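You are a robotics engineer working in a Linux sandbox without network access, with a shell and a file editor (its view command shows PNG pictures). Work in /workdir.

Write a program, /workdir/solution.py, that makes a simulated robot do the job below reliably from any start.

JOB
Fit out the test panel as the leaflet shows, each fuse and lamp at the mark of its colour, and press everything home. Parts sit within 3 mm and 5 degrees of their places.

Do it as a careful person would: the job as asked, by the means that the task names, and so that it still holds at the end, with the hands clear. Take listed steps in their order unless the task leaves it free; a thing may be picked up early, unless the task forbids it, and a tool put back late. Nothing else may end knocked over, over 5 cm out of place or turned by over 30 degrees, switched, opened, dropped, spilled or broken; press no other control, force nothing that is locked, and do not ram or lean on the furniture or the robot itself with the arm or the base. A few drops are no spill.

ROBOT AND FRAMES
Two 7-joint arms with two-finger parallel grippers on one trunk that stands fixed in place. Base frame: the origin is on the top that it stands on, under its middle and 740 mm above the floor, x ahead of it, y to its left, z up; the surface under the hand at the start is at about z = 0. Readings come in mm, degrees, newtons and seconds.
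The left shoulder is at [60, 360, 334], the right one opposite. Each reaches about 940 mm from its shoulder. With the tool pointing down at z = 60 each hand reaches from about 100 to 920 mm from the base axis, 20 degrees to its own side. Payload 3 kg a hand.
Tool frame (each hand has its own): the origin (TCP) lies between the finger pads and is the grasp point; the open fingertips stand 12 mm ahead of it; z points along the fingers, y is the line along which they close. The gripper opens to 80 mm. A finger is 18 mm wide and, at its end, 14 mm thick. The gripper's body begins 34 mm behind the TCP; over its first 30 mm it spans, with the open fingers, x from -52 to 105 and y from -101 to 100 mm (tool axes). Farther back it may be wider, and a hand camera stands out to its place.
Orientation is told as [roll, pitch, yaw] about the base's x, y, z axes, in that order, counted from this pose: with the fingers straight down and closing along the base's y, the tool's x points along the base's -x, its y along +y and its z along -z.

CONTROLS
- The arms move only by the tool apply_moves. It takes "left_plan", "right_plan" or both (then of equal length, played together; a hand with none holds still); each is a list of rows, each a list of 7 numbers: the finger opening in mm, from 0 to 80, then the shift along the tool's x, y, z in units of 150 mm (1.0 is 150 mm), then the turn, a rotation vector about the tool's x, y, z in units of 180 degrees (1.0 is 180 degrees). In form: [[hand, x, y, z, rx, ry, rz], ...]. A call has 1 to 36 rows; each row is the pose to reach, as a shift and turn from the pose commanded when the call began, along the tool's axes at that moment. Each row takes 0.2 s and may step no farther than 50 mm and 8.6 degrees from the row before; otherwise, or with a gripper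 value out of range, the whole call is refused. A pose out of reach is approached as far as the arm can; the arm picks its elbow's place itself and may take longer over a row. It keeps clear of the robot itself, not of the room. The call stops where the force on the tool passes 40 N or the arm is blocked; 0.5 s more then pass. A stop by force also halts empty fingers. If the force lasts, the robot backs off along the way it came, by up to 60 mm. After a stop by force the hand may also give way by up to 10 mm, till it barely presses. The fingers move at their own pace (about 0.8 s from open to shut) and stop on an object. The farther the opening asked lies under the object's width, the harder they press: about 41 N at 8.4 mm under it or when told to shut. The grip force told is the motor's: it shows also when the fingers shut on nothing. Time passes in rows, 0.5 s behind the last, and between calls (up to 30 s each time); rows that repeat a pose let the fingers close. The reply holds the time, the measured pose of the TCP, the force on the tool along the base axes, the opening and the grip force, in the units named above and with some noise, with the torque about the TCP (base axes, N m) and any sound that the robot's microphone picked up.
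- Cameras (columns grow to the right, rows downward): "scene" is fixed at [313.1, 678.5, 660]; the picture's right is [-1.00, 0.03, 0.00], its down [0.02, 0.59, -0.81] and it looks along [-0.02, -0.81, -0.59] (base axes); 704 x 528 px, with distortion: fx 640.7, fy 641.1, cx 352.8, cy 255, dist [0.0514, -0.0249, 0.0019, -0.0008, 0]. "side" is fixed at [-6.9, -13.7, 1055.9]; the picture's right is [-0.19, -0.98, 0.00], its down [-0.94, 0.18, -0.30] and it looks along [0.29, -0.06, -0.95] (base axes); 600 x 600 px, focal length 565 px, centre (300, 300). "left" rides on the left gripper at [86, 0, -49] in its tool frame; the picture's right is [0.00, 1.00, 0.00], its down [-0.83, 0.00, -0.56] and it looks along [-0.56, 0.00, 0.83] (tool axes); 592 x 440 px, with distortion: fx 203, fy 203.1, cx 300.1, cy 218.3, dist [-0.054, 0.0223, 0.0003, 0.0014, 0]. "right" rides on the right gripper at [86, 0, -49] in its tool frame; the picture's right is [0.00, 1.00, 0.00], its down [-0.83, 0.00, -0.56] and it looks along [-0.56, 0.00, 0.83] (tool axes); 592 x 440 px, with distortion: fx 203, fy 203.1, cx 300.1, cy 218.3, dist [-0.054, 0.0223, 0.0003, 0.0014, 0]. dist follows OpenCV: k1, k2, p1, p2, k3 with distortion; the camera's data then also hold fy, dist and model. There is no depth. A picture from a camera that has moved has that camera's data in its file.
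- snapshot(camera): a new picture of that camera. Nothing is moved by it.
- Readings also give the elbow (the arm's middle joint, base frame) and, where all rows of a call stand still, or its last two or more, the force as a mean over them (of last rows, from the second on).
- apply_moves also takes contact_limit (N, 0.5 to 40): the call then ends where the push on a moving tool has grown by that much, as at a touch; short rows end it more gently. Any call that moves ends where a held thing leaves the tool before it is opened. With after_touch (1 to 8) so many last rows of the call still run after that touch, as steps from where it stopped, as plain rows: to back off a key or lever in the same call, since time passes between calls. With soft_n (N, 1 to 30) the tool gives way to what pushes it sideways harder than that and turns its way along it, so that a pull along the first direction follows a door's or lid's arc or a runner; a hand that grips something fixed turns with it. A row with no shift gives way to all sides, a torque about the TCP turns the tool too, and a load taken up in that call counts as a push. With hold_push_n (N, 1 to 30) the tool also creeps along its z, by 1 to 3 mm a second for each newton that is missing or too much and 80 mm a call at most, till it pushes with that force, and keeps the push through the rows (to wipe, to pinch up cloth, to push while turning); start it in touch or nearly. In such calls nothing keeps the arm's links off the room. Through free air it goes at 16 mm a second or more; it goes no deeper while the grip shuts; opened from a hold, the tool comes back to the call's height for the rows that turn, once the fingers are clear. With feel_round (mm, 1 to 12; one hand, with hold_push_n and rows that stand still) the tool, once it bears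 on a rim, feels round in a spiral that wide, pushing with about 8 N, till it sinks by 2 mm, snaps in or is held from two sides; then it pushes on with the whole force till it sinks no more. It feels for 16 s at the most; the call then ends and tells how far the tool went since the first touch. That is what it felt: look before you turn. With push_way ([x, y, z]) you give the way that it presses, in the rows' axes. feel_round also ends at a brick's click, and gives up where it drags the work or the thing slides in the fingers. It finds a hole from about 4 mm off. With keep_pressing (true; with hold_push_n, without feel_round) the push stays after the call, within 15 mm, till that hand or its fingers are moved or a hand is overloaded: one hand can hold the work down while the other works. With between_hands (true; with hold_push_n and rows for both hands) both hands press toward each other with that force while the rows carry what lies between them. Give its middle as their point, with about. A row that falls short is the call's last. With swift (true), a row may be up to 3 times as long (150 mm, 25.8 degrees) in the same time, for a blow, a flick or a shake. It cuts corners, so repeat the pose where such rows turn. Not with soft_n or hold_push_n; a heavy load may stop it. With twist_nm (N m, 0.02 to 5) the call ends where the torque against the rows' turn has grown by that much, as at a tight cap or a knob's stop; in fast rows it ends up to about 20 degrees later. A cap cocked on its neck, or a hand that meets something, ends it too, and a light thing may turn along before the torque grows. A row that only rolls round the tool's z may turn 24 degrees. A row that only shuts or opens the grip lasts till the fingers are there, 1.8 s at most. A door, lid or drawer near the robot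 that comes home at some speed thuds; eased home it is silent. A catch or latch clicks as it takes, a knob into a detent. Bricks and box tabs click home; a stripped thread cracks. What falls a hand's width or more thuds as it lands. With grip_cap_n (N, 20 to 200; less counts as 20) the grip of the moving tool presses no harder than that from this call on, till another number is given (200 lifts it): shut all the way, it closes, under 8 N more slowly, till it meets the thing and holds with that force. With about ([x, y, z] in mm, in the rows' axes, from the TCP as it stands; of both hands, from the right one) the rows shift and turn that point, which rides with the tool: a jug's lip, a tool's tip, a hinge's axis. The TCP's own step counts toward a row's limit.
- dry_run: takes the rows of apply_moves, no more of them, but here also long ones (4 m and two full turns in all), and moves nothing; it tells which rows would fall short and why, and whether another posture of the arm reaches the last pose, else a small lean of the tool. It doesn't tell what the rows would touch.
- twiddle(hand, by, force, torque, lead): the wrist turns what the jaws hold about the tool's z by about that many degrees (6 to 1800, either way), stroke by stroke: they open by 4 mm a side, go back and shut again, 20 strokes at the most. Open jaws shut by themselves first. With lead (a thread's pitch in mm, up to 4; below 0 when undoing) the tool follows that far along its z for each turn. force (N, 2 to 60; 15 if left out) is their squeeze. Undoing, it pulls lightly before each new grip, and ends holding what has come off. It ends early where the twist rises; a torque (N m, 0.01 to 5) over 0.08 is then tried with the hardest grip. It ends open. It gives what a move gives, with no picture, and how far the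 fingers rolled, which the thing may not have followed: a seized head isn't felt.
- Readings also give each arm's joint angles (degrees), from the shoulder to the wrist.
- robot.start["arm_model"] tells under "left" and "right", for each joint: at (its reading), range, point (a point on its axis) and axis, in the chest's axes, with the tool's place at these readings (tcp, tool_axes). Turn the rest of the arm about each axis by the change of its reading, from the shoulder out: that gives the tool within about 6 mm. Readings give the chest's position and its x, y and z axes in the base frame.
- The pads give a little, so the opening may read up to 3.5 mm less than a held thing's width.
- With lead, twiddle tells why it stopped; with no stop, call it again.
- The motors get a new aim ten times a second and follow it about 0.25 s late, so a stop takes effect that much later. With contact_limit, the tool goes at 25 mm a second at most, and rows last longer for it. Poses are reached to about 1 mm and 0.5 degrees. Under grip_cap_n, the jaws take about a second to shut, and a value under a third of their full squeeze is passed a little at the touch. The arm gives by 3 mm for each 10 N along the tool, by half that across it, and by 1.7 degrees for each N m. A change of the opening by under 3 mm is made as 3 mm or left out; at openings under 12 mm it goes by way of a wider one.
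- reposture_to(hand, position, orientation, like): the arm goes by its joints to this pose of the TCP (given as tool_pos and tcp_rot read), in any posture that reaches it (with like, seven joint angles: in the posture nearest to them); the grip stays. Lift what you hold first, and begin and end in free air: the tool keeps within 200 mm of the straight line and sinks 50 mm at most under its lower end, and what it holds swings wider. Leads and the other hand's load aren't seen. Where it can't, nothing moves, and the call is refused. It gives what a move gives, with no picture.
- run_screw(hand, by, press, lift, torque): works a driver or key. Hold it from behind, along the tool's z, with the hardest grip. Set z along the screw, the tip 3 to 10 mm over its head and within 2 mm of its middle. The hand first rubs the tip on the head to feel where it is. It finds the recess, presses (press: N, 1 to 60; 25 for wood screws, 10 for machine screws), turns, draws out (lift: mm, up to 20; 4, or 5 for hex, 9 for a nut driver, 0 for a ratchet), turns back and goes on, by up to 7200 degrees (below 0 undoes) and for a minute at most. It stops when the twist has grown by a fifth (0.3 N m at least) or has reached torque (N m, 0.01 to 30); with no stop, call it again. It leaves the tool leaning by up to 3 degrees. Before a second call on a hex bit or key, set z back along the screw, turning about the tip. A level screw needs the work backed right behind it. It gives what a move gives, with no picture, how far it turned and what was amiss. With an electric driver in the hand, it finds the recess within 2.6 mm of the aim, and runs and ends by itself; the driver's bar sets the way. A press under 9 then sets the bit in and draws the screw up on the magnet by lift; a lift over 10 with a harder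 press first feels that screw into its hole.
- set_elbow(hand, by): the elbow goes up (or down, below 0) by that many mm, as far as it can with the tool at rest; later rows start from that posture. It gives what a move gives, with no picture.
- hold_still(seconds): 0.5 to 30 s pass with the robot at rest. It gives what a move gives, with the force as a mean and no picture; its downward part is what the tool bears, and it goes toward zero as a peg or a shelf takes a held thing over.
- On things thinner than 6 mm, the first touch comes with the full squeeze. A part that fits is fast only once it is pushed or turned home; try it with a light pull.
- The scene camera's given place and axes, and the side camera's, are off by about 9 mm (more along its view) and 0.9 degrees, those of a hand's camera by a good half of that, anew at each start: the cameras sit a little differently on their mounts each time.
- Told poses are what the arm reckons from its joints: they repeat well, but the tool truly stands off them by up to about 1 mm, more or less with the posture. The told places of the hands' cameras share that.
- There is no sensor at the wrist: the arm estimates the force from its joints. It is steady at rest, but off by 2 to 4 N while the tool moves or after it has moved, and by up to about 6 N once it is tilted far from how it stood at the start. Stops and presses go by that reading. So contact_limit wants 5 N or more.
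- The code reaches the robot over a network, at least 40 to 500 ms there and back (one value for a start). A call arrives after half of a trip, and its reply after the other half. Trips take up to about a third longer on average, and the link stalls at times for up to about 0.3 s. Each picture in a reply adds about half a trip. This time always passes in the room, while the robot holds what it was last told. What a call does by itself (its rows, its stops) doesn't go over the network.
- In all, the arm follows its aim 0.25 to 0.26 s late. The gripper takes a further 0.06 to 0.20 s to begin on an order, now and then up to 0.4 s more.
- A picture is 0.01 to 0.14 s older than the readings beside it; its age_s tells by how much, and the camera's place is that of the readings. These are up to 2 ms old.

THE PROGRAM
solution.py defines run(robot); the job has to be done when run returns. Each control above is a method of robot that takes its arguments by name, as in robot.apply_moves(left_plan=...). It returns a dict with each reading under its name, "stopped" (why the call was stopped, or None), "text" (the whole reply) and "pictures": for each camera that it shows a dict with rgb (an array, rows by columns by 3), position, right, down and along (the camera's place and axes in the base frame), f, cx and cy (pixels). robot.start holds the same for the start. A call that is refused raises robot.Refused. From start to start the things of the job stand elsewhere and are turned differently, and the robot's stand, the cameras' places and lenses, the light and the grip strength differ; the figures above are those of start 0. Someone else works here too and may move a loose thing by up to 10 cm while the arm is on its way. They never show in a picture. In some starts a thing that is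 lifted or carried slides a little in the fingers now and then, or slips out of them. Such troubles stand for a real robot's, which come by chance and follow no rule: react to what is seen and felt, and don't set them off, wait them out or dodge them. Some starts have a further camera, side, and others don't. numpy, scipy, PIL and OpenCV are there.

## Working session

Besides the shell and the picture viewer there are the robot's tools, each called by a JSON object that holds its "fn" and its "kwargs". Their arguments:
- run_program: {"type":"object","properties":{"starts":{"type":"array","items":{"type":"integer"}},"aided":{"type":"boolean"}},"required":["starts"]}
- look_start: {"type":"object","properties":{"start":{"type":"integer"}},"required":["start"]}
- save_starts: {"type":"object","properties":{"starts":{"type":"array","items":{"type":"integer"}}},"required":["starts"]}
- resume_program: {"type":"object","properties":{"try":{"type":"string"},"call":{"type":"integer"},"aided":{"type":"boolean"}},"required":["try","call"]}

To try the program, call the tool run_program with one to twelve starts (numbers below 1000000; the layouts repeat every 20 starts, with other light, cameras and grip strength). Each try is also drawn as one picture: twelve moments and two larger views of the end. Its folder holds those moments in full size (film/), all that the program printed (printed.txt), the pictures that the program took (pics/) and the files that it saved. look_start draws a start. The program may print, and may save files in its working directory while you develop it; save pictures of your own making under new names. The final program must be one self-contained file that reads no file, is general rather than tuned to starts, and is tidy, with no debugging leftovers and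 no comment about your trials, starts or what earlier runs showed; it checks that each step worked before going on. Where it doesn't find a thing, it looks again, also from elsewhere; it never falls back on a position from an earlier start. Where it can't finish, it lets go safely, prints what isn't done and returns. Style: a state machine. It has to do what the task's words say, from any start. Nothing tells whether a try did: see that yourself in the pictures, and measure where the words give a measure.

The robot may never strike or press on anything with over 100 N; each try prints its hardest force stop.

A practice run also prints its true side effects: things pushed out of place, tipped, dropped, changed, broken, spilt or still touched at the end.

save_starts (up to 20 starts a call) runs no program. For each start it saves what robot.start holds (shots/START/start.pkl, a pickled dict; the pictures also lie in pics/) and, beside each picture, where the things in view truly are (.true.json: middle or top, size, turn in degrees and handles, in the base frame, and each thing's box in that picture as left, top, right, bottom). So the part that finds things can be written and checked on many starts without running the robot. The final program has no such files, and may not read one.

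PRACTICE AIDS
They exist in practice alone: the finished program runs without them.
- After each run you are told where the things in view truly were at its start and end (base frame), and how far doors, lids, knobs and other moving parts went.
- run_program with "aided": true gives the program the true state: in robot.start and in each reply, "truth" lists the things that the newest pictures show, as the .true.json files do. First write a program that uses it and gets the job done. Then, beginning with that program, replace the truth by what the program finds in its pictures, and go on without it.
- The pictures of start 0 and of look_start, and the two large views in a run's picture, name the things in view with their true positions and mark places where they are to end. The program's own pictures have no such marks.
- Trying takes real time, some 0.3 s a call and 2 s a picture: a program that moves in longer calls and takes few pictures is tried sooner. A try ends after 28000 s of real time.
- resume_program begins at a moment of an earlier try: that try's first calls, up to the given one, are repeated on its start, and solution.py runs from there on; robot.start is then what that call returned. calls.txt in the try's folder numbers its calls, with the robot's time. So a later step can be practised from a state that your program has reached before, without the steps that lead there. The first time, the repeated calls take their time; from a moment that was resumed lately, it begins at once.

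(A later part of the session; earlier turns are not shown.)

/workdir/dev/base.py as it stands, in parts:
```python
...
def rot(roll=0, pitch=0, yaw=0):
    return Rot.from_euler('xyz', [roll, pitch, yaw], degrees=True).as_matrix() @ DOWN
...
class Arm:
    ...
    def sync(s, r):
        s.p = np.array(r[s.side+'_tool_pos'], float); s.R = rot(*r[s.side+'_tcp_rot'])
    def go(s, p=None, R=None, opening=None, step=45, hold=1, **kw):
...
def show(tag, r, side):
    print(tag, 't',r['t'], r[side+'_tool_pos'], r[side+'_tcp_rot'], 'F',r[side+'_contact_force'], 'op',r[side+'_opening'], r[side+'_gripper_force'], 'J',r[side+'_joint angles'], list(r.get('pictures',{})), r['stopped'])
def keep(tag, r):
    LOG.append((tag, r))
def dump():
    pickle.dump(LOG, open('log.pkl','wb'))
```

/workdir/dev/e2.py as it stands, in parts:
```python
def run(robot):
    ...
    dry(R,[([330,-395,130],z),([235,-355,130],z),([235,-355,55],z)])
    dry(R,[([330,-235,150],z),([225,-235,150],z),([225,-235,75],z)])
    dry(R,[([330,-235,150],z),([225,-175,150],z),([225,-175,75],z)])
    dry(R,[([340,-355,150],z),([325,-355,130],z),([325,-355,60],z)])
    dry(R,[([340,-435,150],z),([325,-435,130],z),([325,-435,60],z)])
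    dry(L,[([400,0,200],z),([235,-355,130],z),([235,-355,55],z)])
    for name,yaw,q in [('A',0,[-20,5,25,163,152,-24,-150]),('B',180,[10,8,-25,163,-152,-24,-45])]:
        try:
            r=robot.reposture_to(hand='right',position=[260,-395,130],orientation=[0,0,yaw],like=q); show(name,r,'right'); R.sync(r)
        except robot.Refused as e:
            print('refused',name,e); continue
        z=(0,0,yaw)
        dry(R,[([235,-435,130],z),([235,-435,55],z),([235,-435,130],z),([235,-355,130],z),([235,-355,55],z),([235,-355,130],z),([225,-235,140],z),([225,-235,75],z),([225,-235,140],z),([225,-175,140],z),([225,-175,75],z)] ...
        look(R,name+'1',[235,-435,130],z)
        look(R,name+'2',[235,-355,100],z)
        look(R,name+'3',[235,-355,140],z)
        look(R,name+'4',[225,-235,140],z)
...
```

```bash
cd /workdir; grep DRY runs/004_start0/printed.txt | sed "s/.*'text': //" | cut -c1-260; cat >> dev/base.py <<'EOF'
def dry(A,pts):
    rows=[]
    for p,rr in pts:
        RR=rot(*rr) if len(np.shape(rr))==1 else rr
        rows.append([40.0,*[float(v) for v in A.R.T@(np.array(p)-A.p)/150],*[float(v) for v in Rot.from_matrix(A.R.T@RR).as_rotvec(degrees=True)/180]])
    try:
        return A.robot.dry_run(**{A.side+'_plan':rows})['text'].replace('hand would fall short','').replace('degrees','d')
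    except A.robot.Refused as e: return 'refused '+str(e)
def look(A,tag,p,rr=(0,0,0),**kw):
    r=A.go(p,rot(*rr),hold=2,**kw); show(tag,r,A.side)
    if np.linalg.norm(np.array(r[A.side+'_tool_pos'])-A.p)>2: print([l for l in r['text'].split('\n') if 'reach' in l]); A.sync(r)
    s=A.robot.snapshot(camera=A.side); r['pictures']=s['pictures']
    keep(tag,r); return r
EOF
cat > dev/e3.py <<'EOF'
def run(robot):
    L=Arm(robot,'left'); R=Arm(robot,'right')
    L.go([450,300,300]); R.go([400,-395,200])
    for y in (-355,-435):
      for pitch in (0,10,15,20,25,30,35,40):
        z=(0,pitch,0)
        print('R',y,pitch,dry(R,[([330,y,130],z),([300,y,100],z),([235,y,90],z),([235,y,55],z)]))
    for y in (-175,-235):
      for pitch in (0,15,25,30,35):
        z=(0,pitch,0)
        print('R',y,pitch,dry(R,[([330,y,150],z),([225,y,120],z),([225,y,75],z)]))
    r=R.go([400,-700,300]); show('park',r,'right')
    L.go([400,0,250])
    for y in (-355,-435):
      for z in [(0,0,0),(0,0,-90),(0,0,180),(0,0,90),(-10,0,-90),(-20,0,-90),(-30,0,-90),(-10,0,0),(0,15,0)]:
        RR=Rot.from_euler('xy',z[:2],degrees=True).as_matrix()@rot(0,0,z[2])
        print('L',y,z,dry(L,[([330,-200,160],RR),([235,y,120],RR),([235,y,55],RR)]))
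    for p in ([325,-355,60],[325,-435,55],[410,-395,30],[225,-235,75],[345,-235,80],[205,225,40],[205,160,40],[205,95,40],[280,224,24],[235,0,50]):
        print('L',p,dry(L,[([p[0],p[1],130],(0,0,0)),(p,(0,0,0))]))
EOF
cat dev/base.py dev/e3.py > solution.py
```

```text
'right hand would fall short: row 2, 3 (row 2: joint 4 at its end (1 is at the shoulder); short by 92.0 mm and 0.0 degrees; no clear posture reaches the last pose from here; it does with the tool turned by [0.0, 15.0, 0.0] degrees about the base axes)', 'right
"right hand would fall short: row 2, 3 (row 2: the arm would meet the robot's body; short by 95.0 mm and 0.0 degrees; no clear posture reaches the last pose from here; it does with the tool turned by [0.0, 30.0, 0.0] degrees about the base axes)", 'right hand 
'right hand would fall short: row 2, 3 (row 2: joint 4 at its end (1 is at the shoulder); short by 64.0 mm and 0.0 degrees; another posture of the arm reaches the last pose)', 'right hand would fall short': 'row 2, 3 (row 2: joint 4 at its end (1 is at the sho
'right hand would fall short: row 2, 3 (row 2: joint 2, 4 at its end (1 is at the shoulder); short by 29.0 mm and 0.0 degrees; another posture of the arm reaches the last pose)', 'right hand would fall short': 'row 2, 3 (row 2: joint 2, 4 at its end (1 is at t
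'every row is in reach', 'every row is in reach': ''}
'every row is in reach', 'every row is in reach': ''}
'left hand would fall short: row 2, 3 (row 2: the arm would meet the other arm; short by 154.0 mm and 0.0 degrees; no clear posture reaches the last pose from here; it does with the tool turned by [-21.0, 21.0, 0.0] degrees about the base axes)', 'left hand wo
"right hand would fall short: row 2, 3, 5, 6 (row 2: the arm would meet the robot's body; short by 56.0 mm and 0.0 degrees; another posture of the arm reaches the last pose)", 'right hand would fall short': "row 2, 3, 5, 6 (row 2: the arm would meet the robot'
"right hand would fall short: row 2, 3, 4, 5, 6 (row 2: the arm would meet the robot's body; short by 56.0 mm and 0.0 degrees; another posture of the arm reaches the last pose)", 'right hand would fall short': "row 2, 3, 4, 5, 6 (row 2: the arm would meet the 
```

{"fn": "run_program", "kwargs": {"starts": [0], "aided": true}}

```text
start 0: the program ran to its end; ended at 14 s after 58 calls; force stops 0; side effects: none; picture: runs/005_start0/film.png
truly, at the start (base frame, mm): big can capacitor middle [325.0, -355.0, 47.0], turned -90.0 degrees; small can capacitor middle [325.0, -435.0, 41.0], turned -90.0 degrees; red fuse middle [280.0, 159.0, 24.0], turned -90.0 degrees; yellow fuse middle [280.0, 94.0, 24.0], turned -90.0 degrees; blue fuse middle [280.0, 224.0, 24.0], turned -90.0 degrees; porcelain fuse cover middle [400.0, 225.0, 33.0], turned -90.0 degrees; porcelain fuse cover middle [400.0, 160.0, 33.0], turned -90.0 degrees; porcelain fuse cover middle [400.0, 95.0, 33.0], turned -90.0 degrees; red pilot lamp middle [205.0, 95.0, 31.0], turned -90.0 degrees; yellow pilot lamp middle [205.0, 225.0, 31.0], turned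 -90.0 degrees; blue pilot lamp middle [205.0, 160.0, 31.0], turned -90.0 degrees; mushroom knob middle [410.0, -395.0, 25.0], turned -90.0 degrees; plug-in relay middle [235.0, -355.0, 40.0], turned -90.0 degrees; plug-in relay middle [235.0, -435.0, 40.0], turned -90.0 degrees; test panel leaflet middle [599.0, -98.0, 133.0], turned -91.0 degrees; panel parts board middle [325.0, -120.0, 13.0], turned -90.0 degrees
truly, at the end (base frame, mm): big can capacitor middle [325.0, -355.0, 47.0], turned -90.0 degrees; small can capacitor middle [325.0, -435.0, 41.0], turned -90.0 degrees; red fuse middle [280.0, 159.0, 24.0], turned -90.0 degrees; yellow fuse middle [280.0, 94.0, 24.0], turned -90.0 degrees; blue fuse middle [280.0, 224.0, 24.0], turned -90.0 degrees; porcelain fuse cover middle [400.0, 225.0, 33.0], turned -90.0 degrees; porcelain fuse cover middle [400.0, 160.0, 33.0], turned -90.0 degrees; porcelain fuse cover middle [400.0, 95.0, 33.0], turned -90.0 degrees; red pilot lamp middle [205.0, 95.0, 31.0], turned -90.0 degrees; yellow pilot lamp middle [205.0, 225.0, 31.0], turned -90.0 degrees; blue pilot lamp middle [205.0, 160.0, 31.0], turned -90.0 degrees; mushroom knob middle [410.0, -395.0, 25.0], turned -90.0 degrees; plug-in relay middle [235.0, -355.0, 40.0], turned -90.0 degrees; plug-in relay middle [235.0, -435.0, 40.0], turned -90.0 degrees; test panel leaflet middle [599.0, -98.0, 133.0], turned -91.0 degrees; panel parts board middle [325.0, -120.0, 13.0], turned -90.0 degrees
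0, 0, 0) left : row 2, 3 (row 2: the arm would meet the other arm; short by 107.0 mm and 0.0 d; no clear posture reaches the last pose from here)
L -435 (0, 0, -90) left : row 2, 3 (row 2: the arm would meet the other arm; short by 96.0 mm and 0.0 d; no clear posture reaches the last pose from here)
L -435 (0, 0, 180) left : row 1, 2, 3 (row 1: the arm would meet the robot's body; short by 101.0 mm and 80.0 d; no clear posture reaches the last pose from here; it does with the tool turned by [-30.0, 0.0, 0.0] d about the base axes)
L -435 (0, 0, 90) left : row 1, 2, 3 (row 1: the arm would meet the robot's body; short by 4.0 mm and 2.0 d; no clear posture reaches the last pose from here)
L -435 (-10, 0, -90) left : row 2, 3 (row 2: the arm would meet the other arm; short by 75.0 mm and 0.0 d; no clear posture reaches the last pose from here; it does with the tool turned by [-21.0, 21.0, -4.0] d about the base axes)
L -435 (-20, 0, -90) left : row 2, 3 (row 2: the arm would meet the other arm; short by 22.0 mm and 0.0 d; no clear posture reaches the last pose from here)
L -435 (-30, 0, -90) left : row 2, 3 (row 2: the arm would meet the other arm; short by 49.0 mm and 0.0 d; no clear posture reaches the last pose from here)
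L -435 (-10, 0, 0) left : row 2, 3 (row 2: the arm would meet the other arm; short by 86.0 mm and 0.0 d; no clear posture reaches the last pose from here)
L -435 (0, 15, 0) left : row 2, 3 (row 2: the arm is stretched; short by 28.0 mm and 0.0 d; no clear posture reaches the last pose from here)
L [325, -355, 60] every row is in reach
L [325, -435, 55] left : row 1, 2 (row 1: the arm is stretched; short by 36.0 mm and 0.0 d; no clear posture reaches the last pose from here)
L [410, -395, 30] left : row 1, 2 (row 1: the arm is stretched; short by 28.0 mm and 0.0 d; no clear posture reaches the last pose from here)
L [225, -235, 75] every row is in reach
L [345, -235, 80] every row is in reach
L [205, 225, 40] left : row 1, 2 (row 1: joint 4 at its end (1 is at the shoulder); short by 66.0 mm and 0.0 d; another posture of the arm reaches the last pose)
L [205, 160, 40] left : row 1, 2 (row 1: joint 4 at its end (1 is at the shoulder); short by 18.0 mm and 0.0 d; another posture of the arm reaches the last pose)
L [205, 95, 40] every row is in reach
L [280, 224, 24] left : row 1 (row 1: joint 4 at its end (1 is at the shoulder); short by 4.0 mm and 0.0 d; another posture of the arm reaches the last pose)
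L [235, 0, 50] every row is in reach
```

```bash
cd /workdir; cat $(ls -d runs/* | tail -1)/printed.txt | sed 's/no clear posture reaches the last pose from here/NOPOST/; s/another posture of the arm reaches the last pose/OTHERPOST/; s/it does with the tool turned by/lean/; s/about the base axes//; s/the arm would meet//'
```

```text
R -355 0 right : row 1, 2, 3, 4 (row 1:  the robot's body; short by 12.0 mm and 0.0 d; NOPOST; lean [0.0, 30.0, 0.0] d )
R -355 10 right : row 3, 4 (row 3: joint 4 at its end (1 is at the shoulder); short by 52.0 mm and 0.0 d; NOPOST; lean [0.0, 15.0, 0.0] d )
R -355 15 right : row 3, 4 (row 3: joint 4 at its end (1 is at the shoulder); short by 36.0 mm and 0.0 d; NOPOST; lean [0.0, 15.0, 0.0] d )
R -355 20 right : row 3, 4 (row 3:  the robot's body; short by 17.0 mm and 0.0 d; NOPOST; lean [-10.0, 11.0, 4.0] d )
R -355 25 every row is in reach
R -355 30 every row is in reach
R -355 35 every row is in reach
R -355 40 every row is in reach
R -435 0 right : row 2, 3, 4 (row 2: joint 4 at its end (1 is at the shoulder); short by 7.0 mm and 0.0 d; NOPOST; lean [0.0, 15.0, 0.0] d )
R -435 10 right : row 3, 4 (row 3:  the robot's body; short by 37.0 mm and 0.0 d; OTHERPOST)
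R -435 15 right : row 3, 4 (row 3: joint 4 at its end (1 is at the shoulder); short by 18.0 mm and 0.0 d; OTHERPOST)
R -435 20 every row is in reach
R -435 25 every row is in reach
R -435 30 every row is in reach
R -435 35 every row is in reach
R -435 40 every row is in reach
R -175 0 right : row 2 (row 2: joint 4 at its end (1 is at the shoulder); short by 20.0 mm and 0.0 d; OTHERPOST)
R -175 15 every row is in reach
R -175 25 every row is in reach
R -175 30 every row is in reach
R -175 35 every row is in reach
R -235 0 right : row 2, 3 (row 2: joint 4 at its end (1 is at the shoulder); short by 67.0 mm and 0.0 d; OTHERPOST)
R -235 15 right : row 2 (row 2: joint 4 at its end (1 is at the shoulder); short by 8.0 mm and 0.0 d; OTHERPOST)
R -235 25 every row is in reach
R -235 30 every row is in reach
R -235 35 every row is in reach
park t 8.6 [400.3, -700.8, 300.5] [0.1, 0.0, 0.0] F [-1.0, 0.1, -1.8] op 80.0 0.0 J [-15.5, -10.4, -28.8, 133.9, -6.0, 55.5, -40.4] [] None
L -355 (0, 0, 0) left : row 2, 3 (row 2:  the other arm; short by 47.0 mm and 0.0 d; NOPOST; lean [-21.0, 21.0, 0.0] d )
L -355 (0, 0, -90) left : row 2, 3 (row 2:  the other arm; short by 47.0 mm and 0.0 d; NOPOST)
L -355 (0, 0, 180) left : row 1, 2, 3 (row 1:  the robot's body; short by 101.0 mm and 80.0 d; OTHERPOST)
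L -355 (0, 0, 90) left : row 1, 2, 3 (row 1:  the robot's body; short by 4.0 mm and 2.0 d; NOPOST)
L -355 (-10, 0, -90) left : row 2, 3 (row 2:  the robot's body; short by 12.0 mm and 0.0 d; NOPOST; lean [0.0, 30.0, -5.0] d )
L -355 (-20, 0, -90) left : row 2, 3 (row 2:  the robot's body; short by 16.0 mm and 0.0 d; NOPOST; lean [0.0, 28.0, -10.0] d )
L -355 (-30, 0, -90) left : row 2, 3 (row 2:  the robot's body; short by 20.0 mm and 0.0 d; NOPOST; lean [0.0, 26.0, -15.0] d )
L -355 (-10, 0, 0) left : row 2, 3 (row 2:  the other arm; short by 12.0 mm and 0.0 d; NOPOST; lean [-21.0, 21.0, -4.0] d )
L -355 (0, 15, 0) left : row 3 (row 3:  the robot's body; short by 26.0 mm and 0.0 d; NOPOST; lean [-10.0, 11.0, 3.0] d )
L -435 (0, 0, 0) left : row 2, 3 (row 2:  the other arm; short by 107.0 mm and 0.0 d; NOPOST)
L -435 (0, 0, -90) left : row 2, 3 (row 2:  the other arm; short by 96.0 mm and 0.0 d; NOPOST)
L -435 (0, 0, 180) left : row 1, 2, 3 (row 1:  the robot's body; short by 101.0 mm and 80.0 d; NOPOST; lean [-30.0, 0.0, 0.0] d )
L -435 (0, 0, 90) left : row 1, 2, 3 (row 1:  the robot's body; short by 4.0 mm and 2.0 d; NOPOST)
L -435 (-10, 0, -90) left : row 2, 3 (row 2:  the other arm; short by 75.0 mm and 0.0 d; NOPOST; lean [-21.0, 21.0, -4.0] d )
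L -435 (-20, 0, -90) left : row 2, 3 (row 2:  the other arm; short by 22.0 mm and 0.0 d; NOPOST)
L -435 (-30, 0, -90) left : row 2, 3 (row 2:  the other arm; short by 49.0 mm and 0.0 d; NOPOST)
L -435 (-10, 0, 0) left : row 2, 3 (row 2:  the other arm; short by 86.0 mm and 0.0 d; NOPOST)
L -435 (0, 15, 0) left : row 2, 3 (row 2: the arm is stretched; short by 28.0 mm and 0.0 d; NOPOST)
L [325, -355, 60] every row is in reach
L [325, -435, 55] left : row 1, 2 (row 1: the arm is stretched; short by 36.0 mm and 0.0 d; NOPOST)
L [410, -395, 30] left : row 1, 2 (row 1: the arm is stretched; short by 28.0 mm and 0.0 d; NOPOST)
L [225, -235, 75] every row is in reach
L [345, -235, 80] every row is in reach
L [205, 225, 40] left : row 1, 2 (row 1: joint 4 at its end (1 is at the shoulder); short by 66.0 mm and 0.0 d; OTHERPOST)
L [205, 160, 40] left : row 1, 2 (row 1: joint 4 at its end (1 is at the shoulder); short by 18.0 mm and 0.0 d; OTHERPOST)
L [205, 95, 40] every row is in reach
L [280, 224, 24] left : row 1 (row 1: joint 4 at its end (1 is at the shoulder); short by 4.0 mm and 0.0 d; OTHERPOST)
L [235, 0, 50] every row is in reach
```

```bash
cd /workdir; cat > dev/e4.py <<'EOF'
def run(robot):
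    L=Arm(robot,'left'); R=Arm(robot,'right')
    R.go([450,-500,300]); L.go([420,160,260])
    n=0
    for p,rr in [([350,160,200],(0,30,0)),([300,160,110],(0,30,0)),([230,160,90],(0,35,0)),([330,160,70],(0,10,0)),([400,160,100],(0,30,0)),([400,160,100],(0,0,0)),
                 ([350,100,130],(0,0,60)),([350,50,130],(0,0,-60)),([330,-50,160],(0,0,0)),([280,-55,150],(0,30,0)),([250,-55,90],(0,30,0)),([260,-55,80],(0,0,0)),([290,-10,90],(0,0,-80)),
                 ([350,-55,85],(0,30,0)),([360,-55,85],(0,0,0)),([330,-120,130],(0,0,70)),([330,-120,130],(0,-20,0)),([300,-200,110],(0,10,0)),([330,-50,160],(0,0,0))]:
        look(L,f'L{n}',p,rr); n+=1
    L.go([420,160,150],rot(0,0,0))
    for o in (80,60,40,20,0):
        look(L,f'Lo{o}',[440,-50,150],(0,0,0),opening=o)
    L.go([450,300,300],rot(0,0,0),opening=80)
    R.go([400,-395,250]); n=0
    for p,rr in [([350,-395,200],(0,30,0)),([260,-395,130],(0,30,0)),([235,-355,100],(0,30,0)),([330,-395,130],(0,30,0)),([350,-395,115],(0,0,0)),([410,-395,110],(0,0,0)),([410,-395,100],(0,30,0)),
                 ([380,-330,140],(0,0,70)),([330,-200,160],(0,0,0)),([280,-200,150],(0,30,0)),([240,-205,90],(0,30,0)),([290,-205,85],(0,0,0)),([345,-205,90],(0,30,0)),([360,-205,85],(0,0,0)),
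                 ([330,-200,120],(0,0,80)),([330,-150,130],(0,0,-60)),([350,-150,130],(0,-20,0)),([300,-60,110],(0,10,0))]:
        look(R,f'R{n}',p,rr); n+=1
    for o in (80,60,40,20,0):
        look(R,f'Ro{o}',[440,-150,150],(0,0,0),opening=o)
    R.go([313,-100,150],rot(0,0,0),opening=80); keep('scene',robot.snapshot(camera='scene'))
    dump()
EOF
cat dev/base.py dev/e4.py > solution.py
```

```text
(no output)
```

{"fn": "run_program", "kwargs": {"starts": [0], "aided": true}}

```text
start 0: the program ran to its end; ended at 115 s after 101 calls; force stops 0; side effects: none; picture: runs/006_start0/film.png
truly, at the start (base frame, mm): big can capacitor middle [325.0, -355.0, 47.0], turned -90.0 degrees; small can capacitor middle [325.0, -435.0, 41.0], turned -90.0 degrees; red fuse middle [280.0, 159.0, 24.0], turned -90.0 degrees; yellow fuse middle [280.0, 94.0, 24.0], turned -90.0 degrees; blue fuse middle [280.0, 224.0, 24.0], turned -90.0 degrees; porcelain fuse cover middle [400.0, 225.0, 33.0], turned -90.0 degrees; porcelain fuse cover middle [400.0, 160.0, 33.0], turned -90.0 degrees; porcelain fuse cover middle [400.0, 95.0, 33.0], turned -90.0 degrees; red pilot lamp middle [205.0, 95.0, 31.0], turned -90.0 degrees; yellow pilot lamp middle [205.0, 225.0, 31.0], turned -90.0 degrees; blue pilot lamp middle [205.0, 160.0, 31.0], turned -90.0 degrees; mushroom knob middle [410.0, -395.0, 25.0], turned -90.0 degrees; plug-in relay middle [235.0, -355.0, 40.0], turned -90.0 degrees; plug-in relay middle [235.0, -435.0, 40.0], turned -90.0 degrees; test panel leaflet middle [599.0, -98.0, 133.0], turned -91.0 degrees; panel parts board middle [325.0, -120.0, 13.0], turned -90.0 degrees
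truly, at the end (base frame, mm): big can capacitor middle [325.0, -355.0, 47.0], turned -90.0 degrees; small can capacitor middle [325.0, -435.0, 41.0], turned -90.0 degrees; red fuse middle [280.0, 159.0, 24.0], turned -90.0 degrees; yellow fuse middle [280.0, 94.0, 24.0], turned -90.0 degrees; blue fuse middle [280.0, 224.0, 24.0], turned -90.0 degrees; porcelain fuse cover middle [400.0, 225.0, 33.0], turned -90.0 degrees; porcelain fuse cover middle [400.0, 160.0, 33.0], turned -90.0 degrees; porcelain fuse cover middle [400.0, 95.0, 33.0], turned -90.0 degrees; red pilot lamp middle [205.0, 95.0, 31.0], turned -90.0 degrees; yellow pilot lamp middle [205.0, 225.0, 31.0], turned -90.0 degrees; blue pilot lamp middle [205.0, 160.0, 31.0], turned -90.0 degrees; mushroom knob middle [410.0, -395.0, 25.0], turned -90.0 degrees; plug-in relay middle [235.0, -355.0, 40.0], turned -90.0 degrees; plug-in relay middle [235.0, -435.0, 40.0], turned -90.0 degrees; test panel middle [280.0, -120.0, 36.0], turned -90.0 degrees; panel parts board middle [325.0, -120.0, 13.0], turned -90.0 degrees
.0] [0.0, 0.0, -0.1] F [-0.5, -0.5, -0.4] op 80.0 0.1 J [-82.8, -59.3, 92.8, 157.7, 79.8, 60.7, -57.0] [] None
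R6 t 77.2 [410.1, -394.9, 100.9] [-0.1, 29.8, 0.0] F [-1.4, -0.9, 0.2] op 80.0 0.0 J [-100.5, -61.1, 100.2, 139.6, 53.1, 81.3, -46.4] [] None
R7 t 80.4 [379.9, -329.5, 140.4] [-0.1, 0.0, 70.0] F [-0.1, 0.7, -0.9] op 80.0 0.0 J [-59.3, -48.9, 80.2, 164.4, 68.0, 53.1, -110.0] [] None
R8 t 83.4 [330.2, -200.0, 160.4] [0.0, 0.2, -0.1] F [-0.4, 0.2, 0.0] op 80.0 0.1 J [-34.1, -66.1, 78.9, 164.5, 72.8, 70.1, -17.8] [] None
R9 t 85.3 [279.9, -199.8, 150.4] [-0.3, 29.9, -0.2] F [0.4, -0.7, -1.1] op 80.0 0.0 J [-47.9, -53.5, 81.4, 155.9, 55.9, 88.8, -17.3] [] None
R10 t 86.8 [240.0, -205.1, 90.9] [-0.3, 29.9, -0.2] F [0.1, -1.6, -1.9] op 80.0 0.1 J [-46.3, -52.4, 92.1, 161.9, 66.6, 81.8, -19.0] [] None
R11 t 88.8 [290.3, -205.1, 85.3] [0.1, 0.1, -0.2] F [-1.0, 0.4, 1.1] op 80.0 0.0 J [-31.5, -60.8, 95.4, 169.3, 89.4, 60.4, -19.1] [] None
R12 t 90.7 [345.3, -205.0, 90.2] [-0.1, 30.1, 0.0] F [-1.7, -0.2, -1.2] op 80.0 0.0 J [-71.4, -51.9, 100.4, 145.5, 59.5, 81.2, -22.4] [] None
R13 t 92.7 [360.4, -204.8, 84.9] [0.0, 0.1, -0.2] F [-1.5, 0.5, -0.3] op 80.0 0.0 J [-51.5, -54.6, 98.2, 159.1, 82.9, 54.5, -25.5] [] None
R14 t 95.8 [329.9, -199.7, 120.5] [-0.1, 0.1, 79.9] F [0.0, 0.5, -0.3] op 80.0 0.1 J [-36.4, -49.1, 85.5, 165.0, 73.2, 51.9, -97.2] [] None
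R15 t 100.6 [330.2, -149.8, 130.9] [0.1, 0.1, -60.2] F [0.6, 0.0, -0.4] op 80.0 0.1 J [-35.1, -64.3, 87.8, 159.6, 78.5, 66.7, 47.3] [] None
R16 t 103.3 [350.0, -149.9, 130.1] [0.0, -20.1, -0.1] F [-0.3, 1.3, 0.5] op 80.0 0.1 J [-28.3, -63.0, 96.1, 163.7, 92.5, 42.8, -12.8] [] None
R17 t 105.2 [300.5, -59.5, 110.4] [0.0, 10.0, -0.1] F [-0.6, -0.3, -0.5] op 80.0 0.0 J [-39.4, -52.9, 94.9, 148.3, 71.8, 66.8, -0.4] [] None
Ro80 t 107.2 [440.3, -150.1, 150.0] [-0.1, 0.0, 0.0] F [0.8, -0.2, 0.1] op 80.0 0.1 J [-59.1, -54.7, 91.6, 143.9, 68.3, 61.3, -16.9] [] None
Ro60 t 108.9 [440.2, -150.0, 150.0] [-0.1, 0.0, 0.0] F [0.8, -0.2, 0.0] op 60.0 0.1 J [-59.1, -54.7, 91.6, 143.9, 68.3, 61.3, -16.9] [] None
Ro40 t 110.5 [440.2, -150.0, 149.9] [-0.1, 0.0, 0.0] F [0.9, -0.2, 0.1] op 40.0 0.0 J [-59.1, -54.7, 91.6, 143.9, 68.3, 61.3, -16.9] [] None
Ro20 t 112.0 [440.2, -150.0, 149.9] [-0.1, 0.0, 0.0] F [0.9, -0.2, 0.1] op 20.0 0.0 J [-59.1, -54.7, 91.6, 143.9, 68.3, 61.3, -16.9] [] None
Ro0 t 113.5 [440.2, -150.0, 149.8] [-0.1, 0.0, 0.0] F [0.8, -0.2, 0.0] op 0.0 31.2 J [-59.1, -54.7, 91.6, 143.9, 68.3, 61.3, -16.9] [] None
```

```bash
cd /workdir; cat > dev/ba.py <<'EOF'
import numpy as np, cv2, pickle, sys
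from scipy.spatial.transform import Rotation as Rot
from scipy.optimize import least_squares
from scipy.sparse import lil_matrix
LOG=pickle.load(open(sys.argv[1]+'/log.pkl','rb'))
out={}
for side in ('left','right'):
    V=[(t,r['pictures'][side]) for t,r in LOG if side in r['pictures']]
    sift=cv2.SIFT_create(3000,contrastThreshold=0.015)
    feats=[]
    for t,p in V:
        K=np.array([[p['f'],0,p['cx']],[0,p['fy'],p['cy']],[0,0,1]])
        Rc=np.array([p['right'],p['down'],p['along']]).T; u,s,vt=np.linalg.svd(Rc); Rc=u@vt
        # features on a top-down warp
        c=p['position']; sc=1.6
        xs,ys=np.meshgrid(np.arange(150,500,1/sc),np.arange(c[1]-220,c[1]+220,1/sc))
        P=np.stack([xs,ys,xs*0+25],-1); Q=(P-c)@Rc
        ok=Q[...,2]>10
        uv=cv2.projectPoints(Q.reshape(-1,3),np.zeros(3),np.zeros(3),K,p['dist'])[0].reshape(*xs.shape,2).astype(np.float32)
        uv[~ok]=-1; uv[np.hypot(Q[...,0],Q[...,1])>1.8*Q[...,2]]=-1
        g=cv2.remap(cv2.cvtColor(p['rgb'],cv2.COLOR_RGB2GRAY),uv[...,0],uv[...,1],cv2.INTER_CUBIC)
        m=((uv[...,0]>5)&(uv[...,0]<587)&(uv[...,1]>5)&(uv[...,1]<275)).astype(np.uint8)
        m=cv2.erode(m,np.ones((15,15)))
        k,d=sift.detectAndCompute(g,m)
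        pts=np.array([q.pt for q in k]); W=np.c_[150+pts[:,0]/sc,c[1]-220+pts[:,1]/sc,np.full(len(pts),25)]
        Q=(W-c)@Rc
        feats.append((Q[:,:2]/Q[:,2:],d,W,Rc,c))
    par={}
    def find(a):
        while par.setdefault(a,a)!=a: a=par[a]
        return a
    bf=cv2.BFMatcher()
    for i in range(len(V)):
        for j in range(i):
            if np.linalg.norm(feats[i][4]-feats[j][4])<5: continue
            for m,n in bf.knnMatch(feats[i][1],feats[j][1],k=2):
                if m.distance<0.65*n.distance and np.linalg.norm(feats[i][2][m.queryIdx]-feats[j][2][m.trainIdx])<30:
                    par[find((i,m.queryIdx))]=find((j,m.trainIdx))
    tr={}
    for a in list(par): tr.setdefault(find(a),[]).append(a)
    tr=[t for t in tr.values() if len(t)>=3 and len({a[0] for a in t})==len(t)]
    vi=np.array([a[0] for t in tr for a in t]);pi=np.array([k for k,t in enumerate(tr) for a in t]);ob=np.array([feats[a[0]][0][a[1]] for t in tr for a in t])
    X0=np.array([np.mean([feats[a[0]][2][a[1]] for a in t],0) for t in tr])
    RC=np.array([f[3] for f in feats]);C=np.array([f[4] for f in feats]);nv=len(V)
    def cams(x):
        dv=x[6:6+6*nv].reshape(nv,6)
        R=Rot.from_rotvec(dv[:,3:],degrees=True).as_matrix()@RC@Rot.from_rotvec(x[3:6],degrees=True).as_matrix()
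        return R,C+RC@x[:3]+dv[:,:3]
    def f(x):
        R,c=cams(x);X=x[6+6*nv:].reshape(-1,3)
        Q=np.einsum('ni,nij->nj',X[pi]-c[vi],R[vi])
        dv=x[6:6+6*nv].reshape(nv,6)
        return np.r_[((Q[:,:2]/Q[:,2:]-ob)*203/0.3).ravel(),(dv/[.5,.5,.5,.08,.08,.08]).ravel()]
    x=np.r_[np.zeros(6+6*nv),X0.ravel()]
    S=lil_matrix((2*len(vi)+6*nv,len(x)),dtype=int)
    for k in range(len(vi)):
        S[2*k:2*k+2,:6]=1;S[2*k:2*k+2,6+6*vi[k]:12+6*vi[k]]=1;S[2*k:2*k+2,6+6*nv+3*pi[k]:9+6*nv+3*pi[k]]=1
    for k in range(6*nv):S[2*len(vi)+k,6+k]=1
    from scipy.optimize._numdiff import approx_derivative,group_columns
    import scipy.sparse as sp, scipy.sparse.linalg as sl
    S=S.tocsr();G=group_columns(S)
    for it in range(25):
        r=f(x);J=approx_derivative(f,x,method='2-point',abs_step=1e-4,sparsity=(S,G))
        e=np.hypot(*r[:2*len(vi)].reshape(-1,2).T);sc=max(1.5,20*0.7**it)
        w=np.r_[np.repeat(1/(1+(e/sc)**2),2),np.ones(6*nv)]
        H=(J.T@sp.diags(w)@J+1e-3*sp.eye(len(x))).tocsc();x=x-sl.spsolve(H,J.T@(w*r))
    print(side,len(tr),len(vi),'handeye',x[:6].round(2),'med px',np.median(e)*.3)
    print('view dev rms',x[6:6+6*nv].reshape(nv,6).std(0).round(2))
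    X=x[6+6*nv:].reshape(-1,3);h,b=np.histogram(X[:,2],np.arange(-5,60,.5));print([(float(b[i]),int(h[i])) for i in np.argsort(-h)[:12]])
    R,c=cams(x)
    for i,(t,p) in enumerate(V): out[t]=dict(R=R[i],c=c[i],pic=p,he=x[:6])
pickle.dump(out,open('/workdir/dev/cal0.pkl','wb'))
EOF
time python3 dev/ba.py runs/006_start0
```

```text
left 286 1184 handeye [-3.48 -0.66 -0.25  0.12 -0.39 -0.07] med px 0.18629120094657728
view dev rms [0.11 0.13 0.19 0.03 0.02 0.03]
[(34.5, 57), (10.0, 44), (10.5, 29), (35.0, 14), (11.0, 13), (9.5, 12), (11.5, 8), (-1.0, 6), (8.5, 5), (12.0, 5), (9.0, 4), (-1.5, 4)]
right 274 1196 handeye [-1.68 -0.23  2.99 -0.28 -0.08 -0.3 ] med px 0.17552772103424996
view dev rms [0.09 0.15 0.16 0.02 0.02 0.02]
[(11.0, 52), (11.5, 41), (35.5, 34), (10.5, 26), (12.0, 16), (47.0, 12), (35.0, 9), (0.0, 8), (-0.5, 7), (12.5, 6), (0.5, 6), (1.5, 5)]
real	0m12.588s
user	0m13.863s
sys	0m1.921s
```

```bash
cd /workdir; cat > dev/vt.py <<'EOF'
import numpy as np, cv2, pickle
CAL=pickle.load(open('/workdir/dev/cal0.pkl','rb'))
for t,v in CAL.items(): v['c']=v['c']+[0,0,1.5 if t[0]=='L' else 0.6]
def proj(v,P):
    p=v['pic'];K=np.array([[p['f'],0,p['cx']],[0,p['fy'],p['cy']],[0,0,1]])
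    Q=(np.reshape(P,(-1,3))-v['c'])@v['R']
    return cv2.projectPoints(Q,np.zeros(3),np.zeros(3),K,p['dist'])[0].reshape(*np.shape(P)[:-1],2)
def rect(t,x0,x1,y0,y1,z,sc=6,grid=10):
    v=CAL[t]
    ys,xs=np.meshgrid(np.arange(y1,y0,-1/sc),np.arange(x1,x0,-1/sc))
    uv=proj(v,np.stack([xs,ys,xs*0+z],-1)).astype(np.float32)
    im=cv2.remap(v['pic']['rgb'],uv[...,0],uv[...,1],cv2.INTER_CUBIC)[...,::-1].copy()
    if grid:
        for x in range(int(np.ceil(x0/grid))*grid,x1,grid):
            cv2.putText(im,str(x),(0,int((x1-x)*sc)+4),0,.4,(0,255,0))
            for y in range(int(np.ceil(y0/grid))*grid,y1,grid):
                cv2.circle(im,(int((y1-y)*sc),int((x1-x)*sc)),1,(0,255,0),-1)
        for y in range(int(np.ceil(y0/grid))*grid,y1,grid): cv2.putText(im,str(y),(int((y1-y)*sc)-12,10),0,.4,(0,255,0))
    return im
def crop(t,P,r=60,sc=5):
    v=CAL[t];u=proj(v,np.array([P],float))[0]
    im=cv2.getRectSubPix(v['pic']['rgb'],(2*r,2*r),tuple(map(float,u)))
    return cv2.resize(im[::-1,::-1,::-1],None,fx=sc,fy=sc,interpolation=cv2.INTER_CUBIC)
EOF
cd dev; python3 -c "
from vt import *
cv2.imwrite('../pics/a.png',rect('L9',175,385,-285,45,36,4.5))
ims=[crop('L11',[240,-55,50],90,3),crop('L12',[240,0,50],90,3),crop('L13',[345,-55,45],90,3),crop('L3',[280,160,24],90,3),crop('L5',[400,160,40],90,3),crop('R11',[280,-205,45],90,3)]
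cv2.imwrite('../pics/b.png',np.vstack([np.hstack(ims[:3]),np.hstack(ims[3:])]))
"
```

```text
(no output)
```

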